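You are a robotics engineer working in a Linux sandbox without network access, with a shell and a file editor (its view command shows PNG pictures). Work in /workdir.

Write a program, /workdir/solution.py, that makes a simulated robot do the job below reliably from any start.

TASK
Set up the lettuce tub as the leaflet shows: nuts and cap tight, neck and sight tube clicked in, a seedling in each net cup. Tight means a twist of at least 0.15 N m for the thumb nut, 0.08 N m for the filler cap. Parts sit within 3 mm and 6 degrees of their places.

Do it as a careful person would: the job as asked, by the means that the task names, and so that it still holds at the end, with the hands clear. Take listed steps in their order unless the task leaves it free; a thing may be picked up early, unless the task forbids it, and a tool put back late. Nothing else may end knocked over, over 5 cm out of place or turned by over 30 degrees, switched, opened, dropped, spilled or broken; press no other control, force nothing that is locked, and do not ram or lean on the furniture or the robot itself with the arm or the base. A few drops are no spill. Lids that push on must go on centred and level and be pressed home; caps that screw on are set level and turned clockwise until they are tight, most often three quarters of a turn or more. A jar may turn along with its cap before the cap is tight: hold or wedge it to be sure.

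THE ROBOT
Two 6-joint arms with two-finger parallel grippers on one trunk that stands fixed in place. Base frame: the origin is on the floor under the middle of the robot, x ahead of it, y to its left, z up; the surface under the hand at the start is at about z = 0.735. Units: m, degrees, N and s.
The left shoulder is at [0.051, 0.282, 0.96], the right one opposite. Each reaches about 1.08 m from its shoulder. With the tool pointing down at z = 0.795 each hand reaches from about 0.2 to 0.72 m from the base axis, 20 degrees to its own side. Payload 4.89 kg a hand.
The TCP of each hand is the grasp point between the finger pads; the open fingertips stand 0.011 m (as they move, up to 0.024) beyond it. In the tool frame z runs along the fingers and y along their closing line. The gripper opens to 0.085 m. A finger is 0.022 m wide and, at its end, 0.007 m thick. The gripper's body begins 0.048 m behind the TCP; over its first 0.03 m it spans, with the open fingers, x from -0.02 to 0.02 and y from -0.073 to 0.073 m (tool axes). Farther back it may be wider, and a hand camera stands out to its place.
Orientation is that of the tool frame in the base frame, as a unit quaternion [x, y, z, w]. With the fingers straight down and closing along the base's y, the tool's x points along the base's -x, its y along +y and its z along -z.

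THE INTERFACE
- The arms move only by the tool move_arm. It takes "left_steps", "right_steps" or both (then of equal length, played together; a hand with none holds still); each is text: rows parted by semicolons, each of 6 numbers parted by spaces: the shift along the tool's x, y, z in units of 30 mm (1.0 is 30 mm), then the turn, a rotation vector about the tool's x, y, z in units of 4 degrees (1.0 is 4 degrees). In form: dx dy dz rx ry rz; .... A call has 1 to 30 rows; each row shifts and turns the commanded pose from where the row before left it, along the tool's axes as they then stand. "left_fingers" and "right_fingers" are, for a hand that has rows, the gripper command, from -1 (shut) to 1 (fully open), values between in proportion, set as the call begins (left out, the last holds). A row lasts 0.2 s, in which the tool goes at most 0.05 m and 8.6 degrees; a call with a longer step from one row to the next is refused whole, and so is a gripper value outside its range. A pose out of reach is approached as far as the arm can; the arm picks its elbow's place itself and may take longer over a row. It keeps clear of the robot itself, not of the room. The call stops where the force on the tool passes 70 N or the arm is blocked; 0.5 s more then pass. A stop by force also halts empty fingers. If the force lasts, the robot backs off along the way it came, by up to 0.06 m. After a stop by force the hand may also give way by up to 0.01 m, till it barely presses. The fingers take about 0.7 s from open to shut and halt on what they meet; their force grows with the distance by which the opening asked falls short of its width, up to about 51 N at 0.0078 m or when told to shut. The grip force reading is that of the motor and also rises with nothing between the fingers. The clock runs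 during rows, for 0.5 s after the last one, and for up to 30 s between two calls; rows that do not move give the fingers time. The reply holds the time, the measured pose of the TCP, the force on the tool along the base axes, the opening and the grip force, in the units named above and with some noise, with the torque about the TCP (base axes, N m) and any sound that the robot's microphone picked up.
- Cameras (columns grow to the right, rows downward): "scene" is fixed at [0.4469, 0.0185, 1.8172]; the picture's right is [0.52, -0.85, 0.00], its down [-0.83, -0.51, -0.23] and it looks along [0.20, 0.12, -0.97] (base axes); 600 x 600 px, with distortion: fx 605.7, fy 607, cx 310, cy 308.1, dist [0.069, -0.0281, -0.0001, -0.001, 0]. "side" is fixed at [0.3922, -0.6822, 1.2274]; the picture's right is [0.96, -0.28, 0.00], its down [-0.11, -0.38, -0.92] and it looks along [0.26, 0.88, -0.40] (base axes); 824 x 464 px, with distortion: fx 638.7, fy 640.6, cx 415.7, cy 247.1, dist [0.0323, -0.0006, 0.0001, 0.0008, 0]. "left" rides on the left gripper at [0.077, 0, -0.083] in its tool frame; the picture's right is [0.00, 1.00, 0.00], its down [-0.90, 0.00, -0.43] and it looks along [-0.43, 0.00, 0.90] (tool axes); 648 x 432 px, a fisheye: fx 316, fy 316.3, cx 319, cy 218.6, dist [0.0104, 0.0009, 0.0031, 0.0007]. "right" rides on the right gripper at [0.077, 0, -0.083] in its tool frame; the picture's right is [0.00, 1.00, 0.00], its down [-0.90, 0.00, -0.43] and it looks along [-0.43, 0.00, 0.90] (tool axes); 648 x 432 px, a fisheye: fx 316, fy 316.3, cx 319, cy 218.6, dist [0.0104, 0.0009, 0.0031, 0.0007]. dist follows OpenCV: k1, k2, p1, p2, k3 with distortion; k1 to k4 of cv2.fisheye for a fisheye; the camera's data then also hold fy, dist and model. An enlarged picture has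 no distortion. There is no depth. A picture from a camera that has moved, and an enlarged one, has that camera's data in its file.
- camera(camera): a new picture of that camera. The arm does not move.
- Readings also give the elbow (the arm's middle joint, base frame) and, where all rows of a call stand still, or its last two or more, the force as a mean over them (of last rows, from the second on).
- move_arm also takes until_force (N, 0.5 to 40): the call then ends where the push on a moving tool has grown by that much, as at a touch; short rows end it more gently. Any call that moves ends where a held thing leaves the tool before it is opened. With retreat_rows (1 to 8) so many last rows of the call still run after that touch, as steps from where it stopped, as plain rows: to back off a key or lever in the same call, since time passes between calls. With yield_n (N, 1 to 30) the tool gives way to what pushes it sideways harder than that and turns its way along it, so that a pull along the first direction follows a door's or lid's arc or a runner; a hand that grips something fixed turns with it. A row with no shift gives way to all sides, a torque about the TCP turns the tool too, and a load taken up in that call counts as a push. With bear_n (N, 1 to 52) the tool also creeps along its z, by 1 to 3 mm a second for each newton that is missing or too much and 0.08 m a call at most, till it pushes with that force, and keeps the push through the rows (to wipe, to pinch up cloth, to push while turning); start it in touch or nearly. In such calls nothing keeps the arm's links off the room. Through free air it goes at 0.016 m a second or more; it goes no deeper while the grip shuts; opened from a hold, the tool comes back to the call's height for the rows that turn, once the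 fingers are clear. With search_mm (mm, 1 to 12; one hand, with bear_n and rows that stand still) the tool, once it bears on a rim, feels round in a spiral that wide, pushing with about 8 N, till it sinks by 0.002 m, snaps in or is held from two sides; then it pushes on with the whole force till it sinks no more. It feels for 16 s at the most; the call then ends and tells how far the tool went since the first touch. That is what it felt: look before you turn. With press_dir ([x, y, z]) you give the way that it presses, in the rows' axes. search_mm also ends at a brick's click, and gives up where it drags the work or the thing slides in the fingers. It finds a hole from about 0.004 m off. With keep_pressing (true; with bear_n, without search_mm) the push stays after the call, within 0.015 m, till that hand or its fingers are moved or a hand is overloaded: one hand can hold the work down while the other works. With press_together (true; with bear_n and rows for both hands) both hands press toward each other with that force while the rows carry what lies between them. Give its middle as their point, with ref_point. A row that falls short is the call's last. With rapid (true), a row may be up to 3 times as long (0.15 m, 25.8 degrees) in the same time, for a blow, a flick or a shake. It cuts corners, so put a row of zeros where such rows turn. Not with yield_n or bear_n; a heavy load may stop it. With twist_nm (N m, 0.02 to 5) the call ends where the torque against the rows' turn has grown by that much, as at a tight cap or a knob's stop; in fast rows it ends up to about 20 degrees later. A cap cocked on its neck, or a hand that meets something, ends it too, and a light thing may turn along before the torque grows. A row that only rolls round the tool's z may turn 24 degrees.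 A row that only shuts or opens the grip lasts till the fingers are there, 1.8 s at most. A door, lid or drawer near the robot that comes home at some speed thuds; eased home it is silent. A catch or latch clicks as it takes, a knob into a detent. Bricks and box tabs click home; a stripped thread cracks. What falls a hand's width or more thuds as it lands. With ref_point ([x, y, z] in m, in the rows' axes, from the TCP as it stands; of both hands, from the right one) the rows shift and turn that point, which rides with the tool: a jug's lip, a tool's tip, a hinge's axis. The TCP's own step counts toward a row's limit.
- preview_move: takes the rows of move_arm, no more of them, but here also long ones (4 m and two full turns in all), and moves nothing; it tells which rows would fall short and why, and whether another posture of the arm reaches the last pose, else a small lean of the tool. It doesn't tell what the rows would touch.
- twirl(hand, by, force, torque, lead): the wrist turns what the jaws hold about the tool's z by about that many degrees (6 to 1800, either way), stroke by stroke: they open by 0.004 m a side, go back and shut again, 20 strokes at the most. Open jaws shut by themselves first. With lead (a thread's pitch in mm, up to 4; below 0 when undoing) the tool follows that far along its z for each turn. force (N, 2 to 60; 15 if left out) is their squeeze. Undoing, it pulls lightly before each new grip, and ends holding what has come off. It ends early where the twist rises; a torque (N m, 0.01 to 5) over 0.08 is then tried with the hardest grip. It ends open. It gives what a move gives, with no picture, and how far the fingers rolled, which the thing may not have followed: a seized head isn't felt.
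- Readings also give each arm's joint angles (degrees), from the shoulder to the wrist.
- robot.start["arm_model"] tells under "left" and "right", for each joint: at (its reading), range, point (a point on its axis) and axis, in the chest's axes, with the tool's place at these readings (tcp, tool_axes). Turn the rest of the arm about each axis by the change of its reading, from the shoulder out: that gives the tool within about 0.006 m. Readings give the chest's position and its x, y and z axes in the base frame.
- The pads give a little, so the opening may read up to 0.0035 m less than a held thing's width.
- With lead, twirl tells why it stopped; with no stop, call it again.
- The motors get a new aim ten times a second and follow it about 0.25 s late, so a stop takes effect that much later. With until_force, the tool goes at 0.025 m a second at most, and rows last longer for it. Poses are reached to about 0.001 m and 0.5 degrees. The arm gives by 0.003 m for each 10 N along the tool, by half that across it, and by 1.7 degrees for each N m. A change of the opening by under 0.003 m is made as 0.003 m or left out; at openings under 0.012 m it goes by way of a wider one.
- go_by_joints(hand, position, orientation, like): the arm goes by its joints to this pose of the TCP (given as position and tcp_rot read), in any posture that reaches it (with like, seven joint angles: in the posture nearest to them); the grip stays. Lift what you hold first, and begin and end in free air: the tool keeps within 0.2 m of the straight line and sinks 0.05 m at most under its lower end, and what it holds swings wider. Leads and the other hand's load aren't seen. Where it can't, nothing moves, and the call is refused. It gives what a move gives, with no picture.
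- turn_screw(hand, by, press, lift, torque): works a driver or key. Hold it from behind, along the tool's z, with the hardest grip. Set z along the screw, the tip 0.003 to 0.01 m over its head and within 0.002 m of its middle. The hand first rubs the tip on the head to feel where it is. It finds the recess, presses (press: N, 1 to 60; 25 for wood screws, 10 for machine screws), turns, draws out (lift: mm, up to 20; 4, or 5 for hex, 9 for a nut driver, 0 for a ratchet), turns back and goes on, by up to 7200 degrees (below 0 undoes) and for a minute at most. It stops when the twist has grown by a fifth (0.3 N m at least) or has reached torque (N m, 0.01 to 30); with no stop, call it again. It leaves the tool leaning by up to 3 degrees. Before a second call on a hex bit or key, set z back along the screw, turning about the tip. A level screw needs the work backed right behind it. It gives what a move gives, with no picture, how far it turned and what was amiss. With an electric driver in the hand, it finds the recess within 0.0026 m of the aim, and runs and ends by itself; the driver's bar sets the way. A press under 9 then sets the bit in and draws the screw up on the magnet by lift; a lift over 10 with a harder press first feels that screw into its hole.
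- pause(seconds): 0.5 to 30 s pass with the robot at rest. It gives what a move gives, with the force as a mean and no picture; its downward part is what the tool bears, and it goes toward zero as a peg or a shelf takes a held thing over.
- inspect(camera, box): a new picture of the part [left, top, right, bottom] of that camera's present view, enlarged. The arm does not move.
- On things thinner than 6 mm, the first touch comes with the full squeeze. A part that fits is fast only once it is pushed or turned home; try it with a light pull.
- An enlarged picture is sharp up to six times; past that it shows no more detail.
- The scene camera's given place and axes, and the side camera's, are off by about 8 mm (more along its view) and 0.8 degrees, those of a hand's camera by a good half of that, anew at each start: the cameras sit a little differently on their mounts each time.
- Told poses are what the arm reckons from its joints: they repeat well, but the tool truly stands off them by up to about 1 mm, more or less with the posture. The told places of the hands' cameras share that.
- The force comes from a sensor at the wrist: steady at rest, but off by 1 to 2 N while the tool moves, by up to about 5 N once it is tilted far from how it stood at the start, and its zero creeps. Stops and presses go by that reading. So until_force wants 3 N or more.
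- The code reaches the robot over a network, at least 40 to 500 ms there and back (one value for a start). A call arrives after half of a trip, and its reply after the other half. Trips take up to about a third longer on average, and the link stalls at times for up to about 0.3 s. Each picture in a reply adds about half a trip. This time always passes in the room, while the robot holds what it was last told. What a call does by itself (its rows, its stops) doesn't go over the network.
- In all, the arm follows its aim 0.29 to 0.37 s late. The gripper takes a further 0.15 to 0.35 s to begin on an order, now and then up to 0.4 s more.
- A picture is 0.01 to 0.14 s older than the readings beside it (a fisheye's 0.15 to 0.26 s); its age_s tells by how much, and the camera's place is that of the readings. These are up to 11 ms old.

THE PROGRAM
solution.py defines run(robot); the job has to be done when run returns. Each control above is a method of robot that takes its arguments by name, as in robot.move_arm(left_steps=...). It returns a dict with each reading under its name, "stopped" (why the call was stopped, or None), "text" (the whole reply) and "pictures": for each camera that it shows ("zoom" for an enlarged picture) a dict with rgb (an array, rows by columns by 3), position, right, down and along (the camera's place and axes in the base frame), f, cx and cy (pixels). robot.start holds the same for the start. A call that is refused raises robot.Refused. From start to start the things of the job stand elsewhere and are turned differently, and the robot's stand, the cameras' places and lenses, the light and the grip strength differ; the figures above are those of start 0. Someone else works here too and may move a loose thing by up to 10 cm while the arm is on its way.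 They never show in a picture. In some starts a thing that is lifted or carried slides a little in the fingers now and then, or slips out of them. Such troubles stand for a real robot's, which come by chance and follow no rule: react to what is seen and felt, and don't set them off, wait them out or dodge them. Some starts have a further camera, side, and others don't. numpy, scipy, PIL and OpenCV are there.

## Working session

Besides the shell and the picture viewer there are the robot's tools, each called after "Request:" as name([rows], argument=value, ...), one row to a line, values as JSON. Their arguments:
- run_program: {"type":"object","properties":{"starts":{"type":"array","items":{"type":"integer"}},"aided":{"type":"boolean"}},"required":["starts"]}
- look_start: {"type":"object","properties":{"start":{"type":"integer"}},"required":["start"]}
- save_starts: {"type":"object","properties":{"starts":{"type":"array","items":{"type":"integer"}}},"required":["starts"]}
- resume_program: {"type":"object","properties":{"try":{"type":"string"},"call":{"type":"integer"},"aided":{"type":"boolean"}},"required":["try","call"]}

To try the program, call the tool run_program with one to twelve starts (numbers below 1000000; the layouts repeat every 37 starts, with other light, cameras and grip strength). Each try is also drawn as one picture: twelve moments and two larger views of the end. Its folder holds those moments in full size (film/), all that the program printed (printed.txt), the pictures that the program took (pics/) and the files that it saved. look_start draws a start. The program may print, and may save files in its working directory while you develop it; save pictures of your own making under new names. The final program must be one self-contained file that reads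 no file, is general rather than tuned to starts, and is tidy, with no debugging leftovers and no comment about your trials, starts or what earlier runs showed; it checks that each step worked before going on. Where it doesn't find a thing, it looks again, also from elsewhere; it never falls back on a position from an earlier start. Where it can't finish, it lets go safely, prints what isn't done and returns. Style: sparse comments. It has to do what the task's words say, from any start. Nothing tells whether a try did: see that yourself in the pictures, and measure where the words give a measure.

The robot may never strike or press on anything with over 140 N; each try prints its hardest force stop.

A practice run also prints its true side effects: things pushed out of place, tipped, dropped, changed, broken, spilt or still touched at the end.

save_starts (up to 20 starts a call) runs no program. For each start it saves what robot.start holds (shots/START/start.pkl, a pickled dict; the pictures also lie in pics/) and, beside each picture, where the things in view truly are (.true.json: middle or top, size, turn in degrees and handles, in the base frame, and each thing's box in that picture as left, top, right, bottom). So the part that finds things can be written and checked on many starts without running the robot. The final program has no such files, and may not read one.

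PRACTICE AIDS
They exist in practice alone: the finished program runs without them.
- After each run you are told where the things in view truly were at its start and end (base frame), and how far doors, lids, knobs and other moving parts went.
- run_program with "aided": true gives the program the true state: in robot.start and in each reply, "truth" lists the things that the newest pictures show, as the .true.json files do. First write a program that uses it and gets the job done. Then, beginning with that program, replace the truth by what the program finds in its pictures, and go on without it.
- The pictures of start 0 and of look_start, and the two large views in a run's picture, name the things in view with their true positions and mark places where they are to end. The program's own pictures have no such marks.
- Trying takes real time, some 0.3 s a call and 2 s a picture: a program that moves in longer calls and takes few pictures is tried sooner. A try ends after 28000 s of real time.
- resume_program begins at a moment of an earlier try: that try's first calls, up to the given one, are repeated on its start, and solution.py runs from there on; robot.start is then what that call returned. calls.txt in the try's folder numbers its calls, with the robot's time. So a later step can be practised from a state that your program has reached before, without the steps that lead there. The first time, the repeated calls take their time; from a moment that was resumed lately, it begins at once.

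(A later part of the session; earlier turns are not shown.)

```bash
cd /workdir; wc -l src/*; cat src/0_base.py src/1_shapes.py src/4_arm.py
```

```text
   67 src/0_base.py
  267 src/1_shapes.py
  222 src/2_vision.py
  209 src/3_bench.py
  136 src/4_arm.py
  101 src/5_plan.py
  316 src/6_hands.py
  118 src/7_job.py
 1436 total
"""Sets up the lettuce tub in the leaflet's order, with the two hand cameras as the only eyes."""
import re
from copy import copy
from functools import lru_cache
from itertools import product

import cv2
import numpy as np
from scipy.ndimage import gaussian_filter1d
from scipy.spatial.transform import Rotation

MM = 0.001
UP = np.array([0.0, 0.0, 1.0])
RNG = np.random.default_rng(0)


class Trouble(Exception):
    """A step did not work."""


# ---------------------------------------------------------------- geometry

def norm(v):
    return np.linalg.norm(v, axis=-1)


def unit(v):
    return v / np.maximum(norm(v), 1e-12)[..., None]


def dot(a, b):
    return np.sum(a * b, axis=-1)


def turn(vector):
    """Rotation matrices of rotation vectors in degrees."""
    return Rotation.from_rotvec(vector, degrees=True).as_matrix()


def turn_of(matrix):
    return Rotation.from_matrix(matrix).as_rotvec(degrees=True)


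def angle(a, b):
    return np.degrees(np.arctan2(norm(np.cross(a, b)), dot(a, b)))


def frame(z, x):
    """Axes with this z, and with x as near to the given one as can be."""
    z, x = np.broadcast_arrays(unit(z), x)
    y = unit(np.cross(z, x + [1e-7, 2e-7, 0]))
    return np.stack([np.cross(y, z), y, z], -1)


def heading(degrees):
    a = np.radians(degrees)
    return np.stack([np.cos(a), np.sin(a), 0 * a], -1)


def leaning(tilt, azimuth):
    t = np.radians(tilt)
    return np.sin(t)[..., None] * heading(azimuth) + np.cos(t)[..., None] * UP


def placed(points, p, R):
    """Points given in a frame, or in each of many frames, in the base frame."""
    return points @ np.swapaxes(R, -1, -2) + p[..., None, :]


# ---------------------------------------------------------------- shapes

# In the plane of log(red / green) and log(blue / green) each colour is a wedge: its direction, its half
# width at grey, how fast it widens, and its range, which is longer in shade. Then its log(lightness).
COLOURS = {
    'black': (125, 0.07, 0, (-0.12, 0.03), (-9, -0.22)),
    'dark': (200, 9, 0, (-9, 9), (-9, -0.8)),
    'soil': (-43, 0.05, 0.08, (0.08, 0.145), (-9, -0.3)),
    'leaf': (246, 0.0, 0.3, (0.25, 9), (-9, 9)),
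    'green': (208, 0.0, 0.33, (0.25, 9), (-9, 9)),
    'yellow': (272, 0.0, 0.33, (0.2, 9), (-1.3, 9)),
    'orange': (-44, 0.0, 0.35, (0.39, 9), (-1.6, 9)),
    'white': (125, 0.095, 0, (-0.11, 0.15), (-0.55, 9)),
    'blue': (133, 0.05, 0.2, (0.2, 9), (-9, 9)),
}
TABLE_HUE = (-0.157, 0, -0.05)
BLACK, DARK, SOIL, LEAF, GREEN, YELLOW, ORANGE, WHITE, BLUE = range(len(COLOURS))


def spread(weights, n):
    """n indices, spread in proportion to the weights."""
    total = np.cumsum(weights)
    return np.searchsorted(total, (np.arange(n) + 0.5) / n * total[-1])


class Lathe:
    """A solid of revolution about its z, given by its section: radius and height in mm."""

    def __init__(self, name, section, colours, rests=(), slotted=()):
        self.name, self.rests, self.slotted = name, rests, slotted
        self.section = np.array(section) * MM
        self.colours = np.resize(colours, len(section))
        self.palette = np.setdiff1d(self.colours, DARK)
        self.radius, self.height = self.section.max(0)
        self.middle = UP * self.height / 2
        solid = np.zeros((1100, 300), np.uint8)
        cv2.fillPoly(solid, [np.round(self.section * 1e4 + [0, 20]).astype(np.int32)], 1)
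        self.solid = solid > 0
        self.core = cv2.erode(solid, np.ones((3, 3), np.uint8)) > 0
        self.hull = np.array([r * heading(a) + h * UP for r, h in self.section for a in np.arange(0.0, 360, 24)])
        around = np.pad(solid[::5, ::5], ((156, 160), (0, 160)))
        self.distances = cv2.distanceTransform(1 - around, cv2.DIST_L2, 0) / 2 - 0.25

    def distance(self, local):
        """How far points are from the solid, in mm and up to about 80."""
        rows, columns = self.distances.shape
        return self.distances[np.clip(2 * local[..., 2] + 160.5, 0, rows - 1).astype(int),
                              np.clip(2 * norm(local[..., :2]) + 0.5, 0, columns - 1).astype(int)]

    def sole(self, tilt):
        """Height of the middle over a level top that it rests on."""
        t = np.radians(np.asarray(tilt))[..., None]
        r, h = self.section.T
        return np.max(r * np.sin(t) + (self.height / 2 - h) * np.cos(t), -1)

    def surface(self, face, along, around):
        """Points, outward normals, and tangents round and along the axis."""
        start = self.section[face]
        dr, dh = (np.roll(self.section, -1, 0) - self.section)[face].T
        out = heading(around)
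        points = (start[:, 0] + along * dr)[:, None] * out + (start[:, 1] + along * dh)[:, None] * UP
        normal = unit(dh[:, None] * out - dr[:, None] * UP)
        return points, normal, np.cross(UP, out), unit(dr[:, None] * out + dh[:, None] * UP)

    def crosses(self, solid, points, rays, steps):
        trail = points[:, None] + rays[:, None] * steps[:, None]
        r = np.clip(norm(trail[..., :2]) * 1e4 + 0.5, 0, 299).astype(int)
        h = np.clip(trail[..., 2] * 1e4 + 20.5, 0, 1099).astype(int)
        return solid[h, r].any(1)

    @lru_cache(None)
    def look(self, tilt):
        """Edges, and spots within and round the outline, seen from this tilt towards x."""
        eye = self.middle + 0.2 * leaning(tilt, 0.0)
        steps = np.geomspace(0.4 * MM, self.height + self.radius, 50)
        edges, faces = [], []
        for i, ((r, h), (r2, h2)) in enumerate(zip(self.section, np.roll(self.section, -1, 0))):
            n = int(r * 3000)
            edges += [(i, 0, 360 * k / n, 0) for k in range(n)]
            n = int(np.hypot(r2 - r, h2 - h) / (2 * MM)) + 1
            faces += [(i, (k + 0.5) / n, a + 7 * k, np.hypot(r2 - r, h2 - h) * (r + r2) / n)
                      for k in range(n) for a in range(0, 360, 15)]
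            cosine = (r + (r2 - r) / (h2 - h) * (eye[2] - h)) / max(eye[0], 1e-9) if h2 > h + MM else 2
            if abs(cosine) < 1:
                edges += [(i, (k + 0.5) / n, s * np.degrees(np.arccos(cosine)), 1) for k in range(n) for s in (-1, 1)]
        face, along, around, limb = np.array(edges).T
        points, _, ring, line = self.surface(face.astype(int), along, around)
        tangent = np.where(limb[:, None] > 0, line, ring)
        rays = unit(eye - points)
        side = unit(np.cross(tangent, rays))
        filled = [self.crosses(self.solid, points + s * 0.6 * MM * side, rays, np.r_[-steps, steps]) for s in (-1, 1)]
        outward = side * (1.0 * filled[0] - filled[1])[:, None]
        colour = np.where(self.colours == DARK, self.colours[0], self.colours)[face.astype(int)]
        seen = ~self.crosses(self.core, points, rays, steps) & (norm(np.cross(tangent, rays)) > 0.25)
        seen &= colour != LEAF
        outward[dot(outward, (points - self.middle) * [1, 1, 0.01]) < -0.1 * MM] = 0
        rim = spread(seen * norm(outward) * norm(np.cross(tangent, rays)) + 1e-9, 36)
        outer = points[rim] + outward[rim] * np.resize([1.5 * MM, 3 * MM], (36, 1)), colour[rim]
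        edges = [v[seen] for v in (points, tangent, outward, colour)]

        face, along, around, area = np.array(faces).T
        points, normal, _, _ = self.surface(face.astype(int), along, around)
        rays = unit(eye - points)
        shown = area * (np.maximum(dot(normal, rays), 0) * ~self.crosses(self.core, points, rays, steps) + 1e-6)
        shown[np.isin(face, self.slotted)] /= 8
        colour = self.colours[face.astype(int)]
        inner = spread(shown / np.sqrt(np.bincount(colour, shown)[colour]), 48)
        return edges, (np.r_[points[inner], outer[0]], np.r_[colour[inner], outer[1]])

    def facing(self, p, R, eye):
        sight = eye - p - R[..., 2] * self.height / 2
        return 4 * np.round(angle(sight, R[..., 2]) / 4).astype(int), frame(R[..., 2], sight)

    def edges(self, p, R, eye):
        """Points, tangents, outward directions (zero within the outline) and colours."""
        tilt, axes = self.facing(p, R, eye)
        points, tangent, outward, colour = self.look(int(tilt))[0]
        return placed(points, p, axes), tangent @ axes.T, outward @ axes.T, colour

    def spots(self, p, R, eye):
        """For many poses: 48 points that show the given colours, then 36 that do not."""
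        tilt, axes = self.facing(p, R, eye)
        tilts, index = np.unique(tilt, return_inverse=True)
        points, colour = map(np.array, zip(*[self.look(int(t))[1] for t in tilts]))
        return placed(points[index], p, axes), colour[index]


def outline(half_x, half_y):
    """Points and outward normals round a rectangle given in mm."""
    points, normals = [], []
    for side, (depth, half) in enumerate([(half_x, half_y), (half_y, half_x)] * 2):
        out, along = heading(90.0 * side), heading(90.0 * side + 90)
        for t in np.linspace(9 - half, half - 9, int(half / 3)):
            points.append(depth * out + t * along)
            normals.append(out)
    return np.array(points) * MM, np.array(normals)


def circle(x, y, radius):
    """Points and inward normals round a hole given in mm."""
    out = heading(np.linspace(0, 360, int(14 + radius), endpoint=False))
    return ([x, y, 0] + radius * out) * MM, -out


def box_distance(local, box):
    """How far points are from a box given by its ranges of x, y and z."""
    beyond = np.maximum(np.array(box[::2]) - local, local - np.array(box[1::2]))
    return norm(np.maximum(beyond, 0)) + np.minimum(beyond.max(-1), 0)


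class Plate:
    """A box with its top at its own z = 0, given in mm by half its length and width and by its depth."""

    def __init__(self, name, colour, size, holes=(), lathes=(), boxes=()):
        x, y, depth = size
        self.name, self.colour, self.lathes = name, colour, lathes
        self.middle, self.radius = np.zeros(3), np.hypot(x, y) * MM
        self.boxes = boxes or [(-x, x, -y, y, -depth, 0)]
        self.hull = np.array(list(product(np.linspace(-x, x, 9), np.linspace(-y, y, 13), (0, -depth)))) * MM
        rim, outward = outline(x, y)
        self.rim, self.outward = map(np.concatenate, zip((rim, outward), *[circle(*hole) for hole in holes]))
        inner = np.array(list(product(np.linspace(5 - x, x - 5, 7), np.linspace(5 - y, y - 5, 9), [0])))
        for *at, radius in holes:
            inner = inner[norm(inner[:, :2] - at) > radius + 3]
        gaps = np.array([(*at, 0) for *at, radius in holes if radius > 5] * 2).reshape(-1, 3)
        outer = (rim + 5 * MM * outward)[spread(np.ones(len(rim)), 36 - len(gaps))]
        self.marks = np.r_[inner[spread(np.ones(len(inner)), 48)] * MM, gaps * MM, outer]

    def distance(self, local):
        return np.min([box_distance(local, box) for box in self.boxes], 0)

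    def edges(self, p, R, eye):
        sight = (eye - p) @ R
        clean = dot(sight - self.rim, self.outward) < 0
        out = self.outward[clean] @ R.T
        found = [(placed(self.rim[clean], p, R), np.cross(R[:, 2], out), out, np.full(len(out), self.colour))]
        for lathe, place in self.lathes:
            points, tangent, outward, colour = lathe.edges(p + R @ place * MM, R, eye)
            seen = (points - p) @ R[:, 2] > -15 * MM
            found.append([v[seen] for v in (points, tangent, 0 * outward, colour)])
        return [np.concatenate(v) for v in zip(*found)]

    def spots(self, p, R, eye):
        return placed(self.marks, p, R), np.full((len(p), len(self.marks)), self.colour)


STUDS = [(0, 128), (0, -128)]
RING_AT, NECK_AT = (-52, -100), (52, -100)
CUPS_AT = list(product((46, -46), (88, 26, -36)))

STUD = Lathe('stud', [(0, 0), (8.6, 0), (8.6, 30), (3.1, 30), (3.1, 45.8), (2.1, 46.8), (0, 46.8)], BLUE)
TUB = Plate('tub', BLUE, (85.05, 139.8, 71), lathes=[(STUD, (*at, -29)) for at in STUDS],
            boxes=[(-85, -80, -140, 140, -71, 1), (80, 85, -140, 140, -71, 1), (-85, 85, -140, -135, -71, 1),
                   (-85, 85, 135, 140, -71, 1), (-9, 9, 119, 137, -71, 1), (-9, 9, -137, -119, -71, 1),
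                   (-3, 3, 125, 131, 0, 18), (-3, 3, -131, -125, 0, 18), (-85, 85, -140, 140, -71, -67.5)])
LID = Plate('lid', WHITE, (87, 142, 4),
            holes=[(*at, 3.5) for at in STUDS] + [(*at, 21) for at in CUPS_AT] + [(*NECK_AT, 12.1), (*RING_AT, 7.4)],
            boxes=[(-87, 87, -142, 142, -4, 0), (-6, 6, -31, 31, 0, 24)])
LEAFLET = Plate('leaflet', WHITE, (148.5, 210, 1), boxes=[(-152, 152, -214, 214, -130, 3)])

FLOAT = Lathe('float', [(0, 0), (15, 0), (15, 26.3), (12.1, 29.4), (2.5, 29.4), (2.5, 94.5), (0, 97)], ORANGE,
              rests=(0, 95))
NUT = Lathe('thumb nut', [(3.35, 0), (8, 0), (8, 3), (12.8, 3), (12.8, 15), (3.35, 15)], BLACK,
            rests=(0, 25, 50, 90, 180))
TUBE = Lathe('sight tube', [(5, 0), (7.2, 0), (7.2, 5.9), (11.6, 5.9), (11.6, 11.1), (9, 11.1), (9, 30.8), (9, 50.9),
                            (9, 63), (8, 64), (0, 64), (0, 58), (5, 58)], WHITE, rests=(0, 93))
NECK = Lathe('filler neck', [(9.85, 0), (11.9, 0), (11.9, 7.5), (18.1, 7.5), (18.1, 10.4), (12.85, 10.4), (12.85, 25),
                             (9.85, 25)], [GREEN] * 7 + [DARK], rests=(0, 25, 50, 110, 180))
CAP = Lathe('filler cap', [(13.3, 0), (17.4, 0), (17.4, 14.2), (16.6, 15.3), (0, 15.3), (0, 13.3), (13.3, 13.3)],
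            YELLOW, rests=(0, 22, 90, 180))
CUP = Lathe('net cup', [(0, 0), (14.6, 0), (21.3, 34.4), (26, 34.4), (26, 36.9), (23.5, 36.9), (23.5, 46.4),
                        (20.4, 46.4), (19.2, 33), (13, 3), (0, 3)], BLACK, rests=(0, 20, 72, 180), slotted=(1, 8))
SEEDLING = Lathe('seedling', [(0, 0), (12.2, 0), (17.4, 50.7), (6, 50.7), (15, 70), (8, 80), (0, 80)],
                 [SOIL] * 3 + [LEAF] * 3 + [SOIL], rests=(0, 84))
CROWN = Lathe('leaves', [(0, 58), (10, 58), (21, 70), (21, 79), (12, 84), (0, 84)], LEAF)

# what shows of a cup in the lid, and of a seedling in a cup
COLLAR = Lathe('net cup', [(20.4, 34.4), (26, 34.4), (26, 36.9), (23.5, 36.9), (23.5, 46.4), (20.4, 46.4)], BLACK)
SPROUT = Lathe('seedling', [(0, 45), (16.8, 45), (17.4, 50.7), (6, 50.7), (15, 70), (8, 80), (0, 80)],
               SEEDLING.colours)


class Thing:
    """A shape with its place p and axes R, how well it matched a picture, and how coarse that was."""

    def __init__(self, shape, p, R):
        self.shape, self.p, self.R = shape, p, R
        self.score, self.grain = 0.0, np.inf

    @property
    def axis(self):
        return self.R[:, 2]

    @property
    def tilt(self):
        return angle(self.axis, UP)

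    @property
    def middle(self):
        return self.p + self.R @ self.shape.middle

    @property
    def hull(self):
        return placed(self.shape.hull, self.p, self.R)

    def at(self, x, y, z):
        return self.p + self.R @ [x, y, z] * MM

    def local(self, points):
        return (points - self.p) @ self.R / MM

    def distance(self, points):
        return self.shape.distance(self.local(points))

    def seen_from(self, p, R):
        return Thing(self.shape, (self.p - p) @ R, R.T @ self.R)

    def carried_by(self, p, R):
        return Thing(self.shape, p + R @ self.p, R @ self.R)

    def overlaps(self, other):
        return norm(self.middle - other.middle) < 0.7 * (self.shape.radius + other.shape.radius)

    def copy(self):
        return Thing(self.shape, self.p, self.R)


# ---------------------------------------------------------------- arms

OPEN = 0.085


@lru_cache(None)
def gripper(opening):
    """Spheres that fill the hand at an opening in mm: their centres in the tool frame and radii in mm."""
    y, tip = opening / 2, tip_depth(opening * MM) / MM
    half = [(x, y + t, tip, 0) for x in (-11, -5.5, 0, 5.5, 11) for t in (0, 7)]
    half += [(x, y + t, tip - back, 0) for back, thick in ((8, 9), (18, 12), (30, 14))
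             for x in (-11, 0, 11) for t in (0, thick)]
    half += [(0, y + 10, tip - 40, 11), (0, y + 20, tip - 51, 13), (0, y / 2 + 30, -64, 20), (0, 20, -68, 20)]
    spheres = np.array([(x, side * y, z, r) for x, y, z, r in half for side in (-1, 1)]
                       + [(0, 0, z, 42) for z in (-110, -150, -190)]
                       + [(82, 0, -100, 26), (52, 0, -104, 20), (-42, 0, -102, 22), (0, 0, -242, 58)])
    return spheres[:, :3] * MM, spheres[:, 3]


class Arm:
    """One arm with its hand and camera. Poses are those of the TCP as the camera's data give it."""

    def __init__(self, robot, side):
        self.robot, self.side, self.mirror = robot, side, 1 if side == 'left' else -1
        self.shoulder = np.array([0.06, 0.42 * self.mirror, 0.96])
        self.camera, self.bias, self.load, self.sounds = Camera(), np.zeros(3), None, []
        self.read(robot.start)

    def read(self, reply):
        self.p = np.array(reply[self.side + '_position']) + self.bias
        self.R = Rotation.from_quat(reply[self.side + '_tcp_rot']).as_matrix()
        self.force = np.array(reply[self.side + '_ft_force'])
        self.width, self.squeeze = reply[self.side + '_gripper_width'], reply[self.side + '_grasp_force']
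        self.stopped = reply.get('stopped') or ''
        self.sounds += re.findall('snap|pop', str(reply.get('heard')))

    def call(self, control, **arguments):
        try:
            return getattr(self.robot, control)(**arguments)
        except self.robot.Refused as refusal:
            raise Trouble(f'the robot refused: {refusal}') from refusal

    @property
    def held(self):
        return self.load.carried_by(self.p, self.R)

    def wrist(self, p, z):
        """The direction of the wrist's middle link, its two joints, and how much reach is left."""
        out = p - 0.242 * z - self.shoulder
        aside = np.arcsin(np.minimum(0.134 / norm(out[..., :2]), 1))
        ahead = heading(np.degrees(np.arctan2(out[..., 1], out[..., 0]) + self.mirror * aside))
        left = np.cross(UP, ahead)
        link = unit(np.cross(z, left))
        joint = out - 0.1 * link
        joints = self.shoulder + np.stack([joint, joint + 0.127 * self.mirror * left], -2)
        return link, joints, 0.816 - np.hypot(dot(joint, ahead), joint[..., 2])

    def spare(self, p, z):
        """How far a pose lies within the room that the arm works in."""
        wrist = (p - 0.242 * z)[..., :2]
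        own, other = (norm(wrist - self.shoulder[:2] * [1, side]) for side in (1, -1))
        return np.min([self.wrist(p, z)[2], wrist[..., 0] - 0.21, self.mirror * wrist[..., 1] + 0.28,
                       own - 0.295, other - 0.35], 0)

    def roll(self, p, R):
        link = self.wrist(p, R[..., 2])[0]
        return np.degrees(np.arctan2(dot(link, R[..., 1]), -dot(link, R[..., 0])))

    def axes(self, p, z, roll):
        return frame(z, -self.wrist(p, z)[0]) @ turn(np.multiply.outer(roll, UP))

    def body(self, p, R, opening):
        """Spheres that fill the hand and the wrist in these poses."""
        centres, radii = gripper(round(opening / MM))
        return np.concatenate([placed(centres, p, R), self.wrist(p, R[..., 2])[1]], -2), np.r_[radii, 62, 66]

    def play(self, rows, opening=None, **options):
        if opening is not None:
            options[self.side + '_fingers'] = float(np.clip(2 * opening / OPEN - 1, -1, 1))
        for first in range(0, len(rows), 30):
            text = ';'.join(' '.join(f'{v:.5f}' for v in row) for row in rows[first:first + 30])
            self.read(self.call('move_arm', **{self.side + '_steps': text}, **options))
            if self.stopped:
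                break

    def follow(self, p, R, still=2, **options):
        """Goes through the poses, one to a row."""
        p, R = np.r_[[self.p], p], np.r_[[self.R], R]
        shifts = np.einsum('nij,ni->nj', R[:-1], np.diff(p, axis=0)) / 0.03
        turns = turn_of(np.swapaxes(R[:-1], 1, 2) @ R[1:]) / 4
        self.play(np.r_[np.c_[shifts, turns], np.zeros((still, 6))], **options)

    def line(self, p, R=None, step=0.03, **options):
        swing = turn_of(self.R.T @ (self.R if R is None else R))
        t = np.linspace(0, 1, int(max(norm(p - self.p) / step, norm(swing) / 6)) + 2)[1:, None]
        self.follow(self.p + t * (p - self.p), self.R @ turn(t * swing), **options)

    def adjust(self, p, R):
        """Comes to rest at a pose close by."""
        for _ in range(3):
            if norm((p - self.p) * [1, 1, 0.6]) < 0.6 * MM and norm(turn_of(self.R.T @ R)) < 0.4:
                break
            self.line(p, R)

    def feel_down(self, z, slow=0.0, force=4):
        """Goes straight down to a height, slowly at the end. Tells whether it touched something."""
        fast = max(self.p[2] - z - slow, 0)
        drops = np.r_[np.linspace(0, fast, int(fast / 0.005) + 2)[1:],
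                      np.linspace(fast, self.p[2] - z, int(slow / 0.0016) + 2)[1:]]
        self.follow(self.p - drops[:, None] * UP, np.tile(self.R, (len(drops), 1, 1)), until_force=force)
        return bool(self.stopped)

    def press(self, force, rows=8, **options):
        self.play(np.zeros((rows, 6)), bear_n=force, **options)

    def grip(self, opening):
        self.play(np.zeros((1, 6)), opening)

    def twirl(self, by, lead, **options):
        """Returns how far in mm the turns made would take a thread."""
        reply = self.call('twirl', hand=self.side, by=by, lead=lead, force=20, **options)
        self.read(reply)
        return abs(float(reply.get('fingers rolled', 0)) * lead) / 360

    def look(self, centre, half):
        """An enlarged picture of the square round a point."""
        corners = centre + half * np.array(list(product((-1, 0, 1), (-1, 0, 1), (0,))))
        sight = (corners - self.p - self.R @ CAMERA_AT) @ self.R @ CAMERA_AXES
        pixels = [324, 216] + 317 * unit(sight[:, :2]) * np.arctan2(norm(sight[:, :2]), sight[:, 2])[:, None]
        box = np.r_[np.clip(pixels.min(0), 0, [580, 370]), np.clip(pixels.max(0), 60, [648, 432])]
        reply = self.call('inspect', camera=self.side, box=[int(v) for v in box])
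        view = View(reply['pictures']['zoom'], self.camera, self.width)
        self.bias, self.p = self.bias + view.tool_p - self.p, view.tool_p
        return view
```

```bash
cd /workdir; cat src/2_vision.py src/3_bench.py
```

```text
# ---------------------------------------------------------------- vision

CAMERA_AT = np.array([77, 0, -83]) * MM
CAMERA_AXES = turn([0, -25.5, 0]) @ turn([0, 0, 90])
UNSURE = 0.35


def tip_depth(width):
    """How far the fingertips stand beyond the TCP."""
    return 0.0245 - 0.05715 + np.sqrt(0.05715 ** 2 - (width / 2 - 0.0054) ** 2)


class Camera:
    """What is learnt of a hand camera: how it sits off its told place, and its colour cast."""

    def __init__(self):
        self.shift, self.twist, self.cast = np.zeros(3), np.eye(3), np.zeros(3)


class View:
    """An enlarged picture from a hand camera."""

    def __init__(self, picture, camera, width):
        self.camera, self.width = camera, width
        self.rgb = np.ascontiguousarray(picture['rgb'], np.uint8)
        self.f, self.centre = picture['f'], np.array([picture['cx'], picture['cy']]) - 0.5
        self.told_eye = np.array(picture['position'])
        self.told_axes = frame(np.array(picture['along']), np.array(picture['right']))
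        self.tool_R = self.told_axes @ CAMERA_AXES.T
        self.tool_p = self.told_eye - self.tool_R @ CAMERA_AT
        self.weigh()

    @property
    def eye(self):
        return self.told_eye + self.told_axes @ self.camera.shift

    @property
    def axes(self):
        return self.told_axes @ self.camera.twist

    def project(self, points):
        local = (points - self.eye) @ self.axes
        return local[..., :2] * (self.f / np.maximum(local[..., 2:], 0.01)) + self.centre

    def rays(self, pixels):
        return unit(np.insert((pixels - self.centre) / self.f, 2, 1, -1)) @ self.axes.T

    def index(self, pixels):
        """Rows and columns; what lies outside the picture falls on its border."""
        column, row = np.moveaxis(np.clip(pixels + 0.5, 0, np.array(self.rgb.shape[1::-1]) - 1).astype(int), -1, 0)
        return row, column

    def cover(self, mask, points):
        pixels = np.clip(self.project(points), -9000, 9000).astype(np.int32)
        cv2.fillConvexPoly(mask, cv2.convexHull(pixels), 1)
        return mask

    def screen(self, things):
        """From now on what lies within the outlines of these things counts as hidden."""
        self.hidden = self.blind.astype(np.uint8)
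        for thing in things:
            self.cover(self.hidden, thing.hull)

    def grain(self, thing):
        return norm(thing.middle - self.eye) / self.f / max(self.shows(thing), 0.01) ** 4

    def allows(self, thing):
        """Whether the thing shows where it is thought to be, or may be hidden there."""
        return likeness(thing.shape, thing.p[None], thing.R[None], [self])[0] > 0.65 * self.shows(thing) - 0.2

    def shows(self, thing):
        """The share of a thing that is in plain sight."""
        points = thing.shape.spots(thing.p[None], thing.R[None], self.eye)[0][0, :48]
        return 1 - self.hidden[self.index(self.project(points))].mean()

    def log(self):
        return np.log(cv2.GaussianBlur(self.rgb.astype(np.float32), (0, 0), 0.8) + 12)

    def weigh(self):
        """Marks what the fingers hide, and rates how well each pixel shows each colour."""
        blind = np.pad(np.zeros(np.array(self.rgb.shape[:2]) - 6, np.uint8), 3, constant_values=1)
        y, z = self.width / 2 / MM, tip_depth(self.width) / MM
        for side in (-1, 1):
            for half, corners in ((12, [(y - 1, z + 1), (y + 9, z + 1), (y + 16, z - 20), (y - 1, z - 38)]),
                                  (15, [(y - 1, z - 38), (y + 16, z - 20), (y + 33, z - 48), (68, -80), (10, -80)])):
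                points = np.array([(s * half, side * a, b) for a, b in corners for s in (-1, 1)]) * MM
                self.cover(blind, placed(points, self.tool_p, self.tool_R))
        self.blind, self.hidden = blind > 0, blind
        red, green, blue = np.moveaxis(self.log() - self.camera.cast.astype(np.float32), -1, 0)
        light = (red + green + blue) / 3
        red, blue, light = red - green, blue - green, light - np.percentile(light[~self.blind][::7], 70)
        self.evidence = np.empty((len(COLOURS), *light.shape), np.uint8)
        for layer, (hue, width, widening, strength, lightness) in zip(self.evidence, COLOURS.values()):
            c, s, _ = heading(hue).tolist()
            along, across = c * red + s * blue, np.abs(c * blue - s * red)
            margin = np.min([width + widening * along - across, along - strength[0], strength[1] - along - 0.15 * light,
                             (light - lightness[0]) / 6, (lightness[1] - light) / 6], 0)
            layer[:] = 255 * np.clip(0.5 + margin / 0.05, 0, 1)

    def sample(self, pixels):
        x, y = np.moveaxis(pixels.astype(np.float32), -1, 0)
        return cv2.remap(self.rgb, x, y, cv2.INTER_LINEAR, borderMode=cv2.BORDER_REPLICATE).astype(np.float32)


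def balance(views, table):
    """Sets their camera's colour cast from points on the bare table."""
    shades = []
    for view in views:
        index = view.index(view.project(table))
        shades.append(view.log()[index][~view.blind[index]])
    shades = np.concatenate(shades)
    views[0].camera.cast = np.median(shades - shades[:, 1:2], 0) - TABLE_HUE
    for view in views:
        view.weigh()


def likeness(shape, p, R, views):
    """For many poses, how well the shape's colours fill its outline and stop there."""
    total = 0
    for view in views:
        points, colour = shape.spots(p, R, view.eye)
        index = view.index(view.project(points))
        evidence = np.where(view.hidden[index], UNSURE, view.evidence[(colour, *index)] / 255)
        total = total + evidence[:, :48].mean(1) - 0.7 * evidence[:, 48:].mean(1)
    return total / len(views)


def settle(thing, views, slack, axes=np.eye(3)):
    """Shakes a thing into the pose of best likeness; slack is in mm along and degrees about the axes."""
    shape, mean, scatter = thing.shape, np.zeros(6), np.eye(6)
    for _ in range(5):
        steps = RNG.multivariate_normal(mean, scatter, 100)
        steps[0] = mean
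        R = turn(steps[:, 3:] * slack[3:] @ axes.T) @ thing.R
        p = thing.middle + steps[:, :3] * slack[:3] @ axes.T * MM - R @ shape.middle
        scores = likeness(shape, p, R, views)
        best = np.argsort(0.01 * dot(steps, steps) - scores)[:15]
        mean, scatter = steps[best].mean(0), 0.7 * np.cov(steps[best].T) + 0.3 * scatter
    thing.p, thing.R, thing.score = p[best[0]], R[best[0]], scores[best[0]]


def match(thing, view, reach):
    """Finds the thing's edges in a view: points, normals of their planes of sight, weights, outline's length."""
    points, tangent, outward, colour = thing.shape.edges(thing.p, thing.R, view.eye)
    pixels = view.project(points)
    keep = view.hidden[view.index(pixels)] == 0
    if not keep.any():
        return np.zeros((0, 3)), np.zeros((0, 3)), np.zeros(0), 0
    points, tangent, outward, colour, pixels = (v[keep] for v in (points, tangent, outward, colour, pixels))
    along = unit(view.project(points + 1e-4 * tangent) - pixels)
    across = along[:, ::-1] * [1, -1]
    facing = np.sign(dot(view.project(points + 1e-4 * outward) - pixels, across))
    span = max(reach * MM * view.f / norm(thing.middle - view.eye), 1.5)
    pitch = max(0.5, span / 12)
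    t = pitch * np.arange(-int(span / pitch) - 8, int(span / pitch) + 9)
    line = pixels[:, None] + t[:, None] * across[:, None]
    shades = sum(view.sample(line + k * pitch * along[:, None]) for k in (-2, 0, 2)) / 3
    change = gaussian_filter1d(shades, 1.8, 1, 1) / np.sqrt(shades.mean(2, keepdims=True) + 20)
    evidence = view.evidence[(colour[:, None], *view.index(line))] / 255
    beyond = facing[:, None] * t > 0
    own, other = (np.einsum('nt,ntc->nc', w / w.sum(1, keepdims=True), shades)
                  for w in ((evidence ** 2 + 0.01) * (1.05 - beyond), ((1 - evidence) ** 2 + 0.01) * (0.05 + beyond)))
    key = other - own
    key = unit(key - own * (dot(own, key) / (dot(own, own) + 3600))[:, None])  # blind to shading
    inner = facing[:, None] == 0
    slope = np.where(inner, norm(change), np.maximum(facing[:, None] * dot(change, key[:, None]), 0))
    drop = np.clip(-10 * facing[:, None] * gaussian_filter1d(evidence, 4, 1, 1), 0, 1)
    worth = np.minimum(slope / 0.3, 1) * np.where(inner, 0.5 if reach < 1.5 else 0.1, 0.15 + drop)
    peak = (slope >= np.roll(slope, 1, 1)) & (slope > np.roll(slope, -1, 1)) & (np.abs(t) <= span)
    worth = worth * (peak & (view.hidden[view.index(line)] == 0))
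    i = np.clip(np.argmax(worth * np.sqrt(slope) * np.exp(-0.7 * (t / span) ** 2), 1), 1, len(t) - 2)
    row = np.arange(len(i))
    a, b, c = (slope[row, i + k] for k in (-1, 0, 1))
    found = t[i] + pitch * np.clip(0.5 * (a - c) / np.minimum(a - 2 * b + c, -1e-9), -1, 1)
    normal = unit(np.cross(view.rays(pixels + found[:, None] * across), tangent))
    return points, normal, worth[row, i], np.count_nonzero(facing)


def align(thing, views, slack, axes=np.eye(3), reaches=(3, 2, 1.2, 0.8, 0.6), camera=None):
    """Fits a thing's edges, and a camera's seat if one is given. Returns a rating of the fit, near 1 if good."""
    start, unknowns = thing.copy(), 12 if camera else 6
    prior = np.diag(1 / np.r_[slack, 6, 6, 6, 1, 1, 1][:unknowns] ** 2)
    for reach in reaches:
        rows, gaps, worth, outline = [], [], [], 0
        for view in views:
            points, normal, weight, outer = match(thing, view, reach)
            outline += outer
            arm, sight = points - thing.middle, points - view.eye
            rows.append(np.c_[normal @ axes, np.radians(np.cross(arm, normal) @ axes / MM),
                              -normal @ view.told_axes, np.radians(np.cross(normal, sight) @ view.told_axes / MM)])
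            gaps.append(dot(normal, sight) / MM)
            worth.append(weight)
        rows, gaps, worth = np.concatenate(rows)[:, :unknowns], np.concatenate(gaps), np.concatenate(worth)
        if len(gaps) < 12:
            return 0.0
        gone = np.r_[(thing.middle - start.middle) @ axes / MM, turn_of(thing.R @ start.R.T) @ axes]
        if camera:
            gone = np.r_[gone, camera.shift / MM, turn_of(camera.twist)]
        step = np.zeros(unknowns)
        for scale in (0.8, 0.4, 0.25, 0.25):
            weight = worth / (1 + ((gaps + rows @ step) / (scale * reach)) ** 2) * 1200 * len(views) / len(gaps)
            step = -np.linalg.solve(rows.T * weight @ rows + prior, rows.T * weight @ gaps + prior @ gone)
        middle = thing.middle + axes @ step[:3] * MM
        thing.R = turn(axes @ step[3:6]) @ thing.R
        thing.p = middle - thing.R @ thing.shape.middle
        if camera:
            camera.shift, camera.twist = camera.shift + step[6:9] * MM, turn(step[9:]) @ camera.twist
    fits = np.minimum(worth / 0.3, 1) / (1 + ((gaps + rows @ step) / max(0.35, 0.4 * reach)) ** 2)
    return (np.sum(fits) - 0.3 * len(fits)) / (0.5 * max(outline, 12))


def locate(shape, centre, distance, yaws, views):
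    """Finds a level plate within some distance of a point, and turned by one of the yaws."""
    steps = np.arange(-distance, distance, 0.012)
    x, y, yaw = np.array(list(product(steps, steps, yaws))).T
    p, R = centre + np.c_[x, y, 0 * x], turn(yaw[:, None] * UP)
    scores = np.concatenate([likeness(shape, p[i:i + 2000], R[i:i + 2000], views) for i in range(0, len(p), 2000)])
    thing = Thing(shape, p[np.argmax(scores)], R[np.argmax(scores)])
    settle(thing, views, np.array([6, 6, 0.1, 0.01, 0.01, 4]))
    return thing


# ---------------------------------------------------------------- the bench

# Boxes in mm from the middle of the tub's rim: their ranges of x, y and z.
TABLE = (-385, 430, -650, 550, -999, -80)
BOARD = (-120, 210, -430, 430, -99, -71)
BASIN = (-85, 85, -140, 140, -99, -67.5)
CLOTH = (-95, 145, -650, -436, -99, -35)
RACK = (150, 190, -200, 200, -99, -61)
HOLDERS = [(150, 180, -308, -272, -99, -62), (147, 183, -397, -353, -99, -62)]
CLEATS = [(-100, -85, -82, 82, -99, -59), (85, 100, -82, 82, -99, -59), (-52, 52, -154, -140, -99, -59),
          (-52, 52, 140, 154, -99, -59)]
WALLS = [(425, 999, -999, 999, -999, 999), (-999, 999, 540, 999, -999, 999)]
FIXTURES = [TABLE, BOARD, CLOTH, RACK, *HOLDERS, *CLEATS, *WALLS]
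COUNTS = {CUP: 6, SEEDLING: 6, FLOAT: 1, NECK: 1, CAP: 1, NUT: 2, TUBE: 1}
FLAT = np.array([1, 1, 0.005, 0.001, 0.001, 0.001])


def within(local, box, margin=0):
    x, y = local[..., 0], local[..., 1]
    return (x > box[0] - margin) & (x < box[1] + margin) & (y > box[2] - margin) & (y < box[3] + margin)


def tilted(tilts, step):
    """Axes with these tilts, towards all sides; and the tilt of each."""
    tilts, azimuths = np.array([(t, a) for t in tilts for a in range(0, 360, step if t % 180 else 360)], float).T
    return frame(leaning(tilts, azimuths), heading(azimuths + 90)), tilts


class Bench:
    """What is known of the things on the table."""

    def __init__(self, tub):
        self.tub, self.lid, self.loose, self.fitted = tub, None, [], []
        self.leaflet = Thing(LEAFLET, tub.at(305, 15, 54), tub.R @ turn([0, -61.5, 0]))

    @property
    def closed(self):
        return self.lid in self.fitted

    def all(self, shape):
        return [t for t in [self.lid] + self.loose if t and t.shape is shape]

    def ground(self, points):
        local = self.tub.local(points)
        top = np.where(within(local, BOARD), BOARD[5], TABLE[5])
        return self.tub.p[2] + MM * np.where(within(local, BASIN), 5 if self.closed else BASIN[5], top)

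    def clearance(self, points, *but):
        """How far points are from everything known, in mm and up to about 80."""
        local = self.tub.local(points)
        low, high = local.reshape(-1, 3).min(0), local.reshape(-1, 3).max(0)
        found = np.full(points.shape[:-1], 99.0)
        for box in FIXTURES:
            if np.all(box[::2] < high + 30) and np.all(box[1::2] > low - 30):
                found = np.minimum(found, box_distance(local, box))
        things = {self.tub, self.leaflet, self.lid, *self.loose, *self.fitted} - {None, *but}
        for thing in things | {Thing(CROWN, t.p, t.R) for t in things if t.shape is SEEDLING}:
            corners = self.tub.local(thing.hull)
            near = np.all((local > corners.min(0) - 80) & (local < corners.max(0) + 80), -1)
            found[near] = np.minimum(found[near], thing.distance(points[near]))
        return found

    def screen(self, view, *but):
        view.screen([t for t in self.loose + self.fitted if t not in but and t.shape is not LID])

    def guesses(self, shape, view):
        """Poses at rest for which the shape's middle lies among its colours."""
        stand = [self.tub.at(430, y, -80) for y in (-240, 270)]
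        shut = view.cover(view.hidden.copy(), np.r_[1.06 * self.leaflet.hull - 0.06 * self.leaflet.p, stand])
        for white in {self.tub, self.lid} - {None} if shape is TUBE else ():
            view.cover(shut, white.hull)
        step = max(int(0.4 * min(shape.radius, 0.02) * view.f / (view.eye[2] - self.tub.p[2] + 0.07)), 3)
        near = cv2.blur(view.evidence[shape.palette].max(0) * (1 - shut), (3 * step, 3 * step))
        rays = view.rays(np.argwhere(near[::step, ::step] > 70)[:, ::-1] * float(step))
        rays = rays[rays[:, 2] < -0.3][:, None]
        R, tilts = tilted(shape.rests, 30)
        floor = self.tub.p[2] + MM * (5 if self.closed else TABLE[5])
        for _ in range(3):
            middle = view.eye + rays * ((floor + shape.sole(tilts) - view.eye[2]) / rays[..., 2])[..., None]
            floor = self.ground(middle)
        local = self.tub.local(middle)
        seed, rest = np.nonzero(within(local, TABLE, -30) & ~within(local, CLOTH))
        return middle[seed, rest] - R[rest] @ shape.middle, R[rest]

    def best_pose(self, shape, p, R, scores, views):
        """Tries the ways of resting near the best guess, and lets the edges choose."""
        middle, axis, stereo = p + R @ shape.middle, R[..., 2], len(views) > 1
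        upright = (axis[:, 2] > 0.99) & (np.abs(p[:, 2] - self.ground(p)) < MM)
        near = norm(middle - middle[np.argmax(scores)]) < 0.012 + shape.height / 4
        left, found = np.where(near & (scores > scores.max() - 0.35), scores + upright, -1), []
        while left.max() > 0 and len(found) < (8 if stereo else 4):
            i = np.argmax(left)
            left[upright if upright[i] else angle(axis, axis[i]) < (45 if stereo else 65)] = -1
            thing = Thing(shape, p[i], R[i])
            slack = 3 * FLAT if upright[i] else np.array([3, 3, 3 if stereo else 1, 10, 10, 10])
            settle(thing, views, slack)
            edges = align(thing, views, slack / (1 if stereo else 3), reaches=(2, 1.2, 0.9, 0.7)[:3 + stereo])
            thing.score = likeness(shape, thing.p[None], thing.R[None], views)[0]
            found.append((thing.score + 0.3 * edges + upright[i] * (0.04 if stereo else 0.22), thing))
        return max(found, key=lambda v: v[0])[1]

    def keep(self, thing, view):
        self.screen(view)
        if not self.closed:
            view.cover(view.hidden, self.tub.hull)
        if view.allows(thing) and not any(thing.overlaps(other) for other in self.loose):
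            self.loose.append(thing)

    def scan(self, view):
        """Brings the list of loose things up to date with a view."""
        known, self.loose = sorted(self.loose, key=lambda t: norm(t.middle - view.eye)), []
        view.screen([])
        for thing in [t for t in known if view.grain(t) > t.grain]:
            self.keep(thing, view)
        self.screen(view)
        guesses = {shape: self.guesses(shape, view) for shape, count in COUNTS.items()
                   if count > sum(t.shape is shape for t in self.fitted)}
        for enough, shape in product((0.72, 0.55), guesses):
            p, R = guesses[shape]
            while len(p):
                scores = likeness(shape, p, R, [view])
                p, R, scores = (v[scores > 0.3] for v in (p, R, scores))
                if not len(p) or scores.max() < enough - 0.2:
                    break
                thing = self.best_pose(shape, p, R, scores, [view])
                if thing.score < enough:
                    break
                thing.grain = view.grain(thing) * (0.85 / thing.score) ** 4
                self.loose.append(thing)
                view.cover(view.hidden, thing.hull)
            guesses[shape] = p, R
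        for thing in known:
            self.keep(thing, view)

    def stand_up(self, thing, views):
        """Refits a thing as standing straight on the ground."""
        thing.p, thing.R = thing.middle * [1, 1, 0] + self.ground(thing.p) * UP, frame(UP, thing.R[:, 0])
        align(thing, views, 2 * FLAT, reaches=(2, 1.2, 0.8, 0.6))

    def face_leaves(self, thing, views):
        """Turns a standing seedling's x along its longest leaves."""
        yaws = np.arange(0.0, 360, 10)
        tips = thing.p + MM * np.array([r * heading(yaws) + h * UP for r, h in product((15, 17, 19), (70, 74, 78))])
        leafy = np.min([view.evidence[LEAF][view.index(view.project(tips))] for view in views], 0).mean(0)
        x, y, _ = leafy @ heading(2 * yaws)
        thing.R = turn(np.degrees(np.arctan2(y, x)) / 2 * UP)

    def study(self, thing, views):
        """Works out from two views how a thing lies."""
        shape = thing.shape
        for view in views:
            self.screen(view, thing)
        p, R = self.guesses(shape, views[-1])
        near = norm(p + R @ shape.middle - thing.middle) < 0.015 + shape.height / 2
        p, R = np.r_[p[near], [thing.p]], np.r_[R[near], [thing.R]]
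        sight = thing.middle - views[-1].eye
        p, R = np.r_[p, p + 6 * MM * sight / sight[2]], np.r_[R, R]
        found = self.best_pose(shape, p, R, likeness(shape, p, R, views), views)
        thing.p, thing.R, thing.score = found.p, found.R, found.score
        if thing.tilt < 8 and abs(thing.p[2] - self.ground(thing.p)) < 4 * MM:
            self.stand_up(thing, views)
            if shape is SEEDLING:
                self.face_leaves(thing, views)
        else:
            thing.R = frame(thing.axis, UP)
            thing.p = thing.p + max(np.max(self.ground(thing.middle) - thing.hull[:, 2]), 0) * UP

    def confirm(self, thing, view, earlier):
        """Refines a thing's pose with the last view before the grip."""
        before = thing.copy()
        self.screen(view, thing)
        if thing.shape is LID:
            align(thing, [view], np.array([3, 3, 0.5, 0.3, 0.3, 1]))
        elif thing.tilt < 1:
            settle(thing, [view], 1.5 * FLAT)
            self.stand_up(thing, [view])
        else:
            align(thing, earlier + [view, view], np.array([2, 2, 2, 6, 6, 6]))
        thing.score = likeness(thing.shape, thing.p[None], thing.R[None], [view])[0]
        if thing.score < 0.6 * view.shows(thing) - 0.1 or norm(thing.middle - before.middle) > 5 * MM:
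            raise Trouble(f'the {thing.shape.name} is no longer where it was')

    def find_lid(self, views):
        stand = [self.tub.at(430, y, -80) for y in (-240, 270)]
        points = []
        for view in views:
            view.screen([self.tub])
            view.cover(view.hidden, np.r_[1.06 * self.leaflet.hull - 0.06 * self.leaflet.p, stand])
            white = cv2.erode(view.evidence[WHITE] * (1 - view.hidden), np.ones((15, 15)))
            rays = view.rays(np.argwhere(white[::6, ::6] > 200)[:, ::-1] * 6.0)
            points.append(view.eye + rays * ((self.tub.p[2] - 0.055 - view.eye[2]) / rays[:, 2:]))
        points = np.concatenate(points)
        points = points[within(self.tub.local(points), TABLE, -45)]
        self.lid = None
        if len(points) > 100:
            lid = locate(LID, np.median(points, 0), 0.06, np.arange(0.0, 360, 6), views)
            if align(lid, views, np.array([9, 9, 4, 3, 3, 5]), reaches=(9, 6, 4, 2.5, 1.5, 1)) > 0.3:
                self.lid = lid

    def drift(self, view, held):
        """How far off its known place the tub or its lid shows in this view."""
        base = self.lid if self.closed else self.tub
        seen = base.copy()
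        self.screen(view)
        view.cover(view.hidden, held.hull)
        align(seen, [view], 2 * FLAT)
        return seen.p - base.p
```

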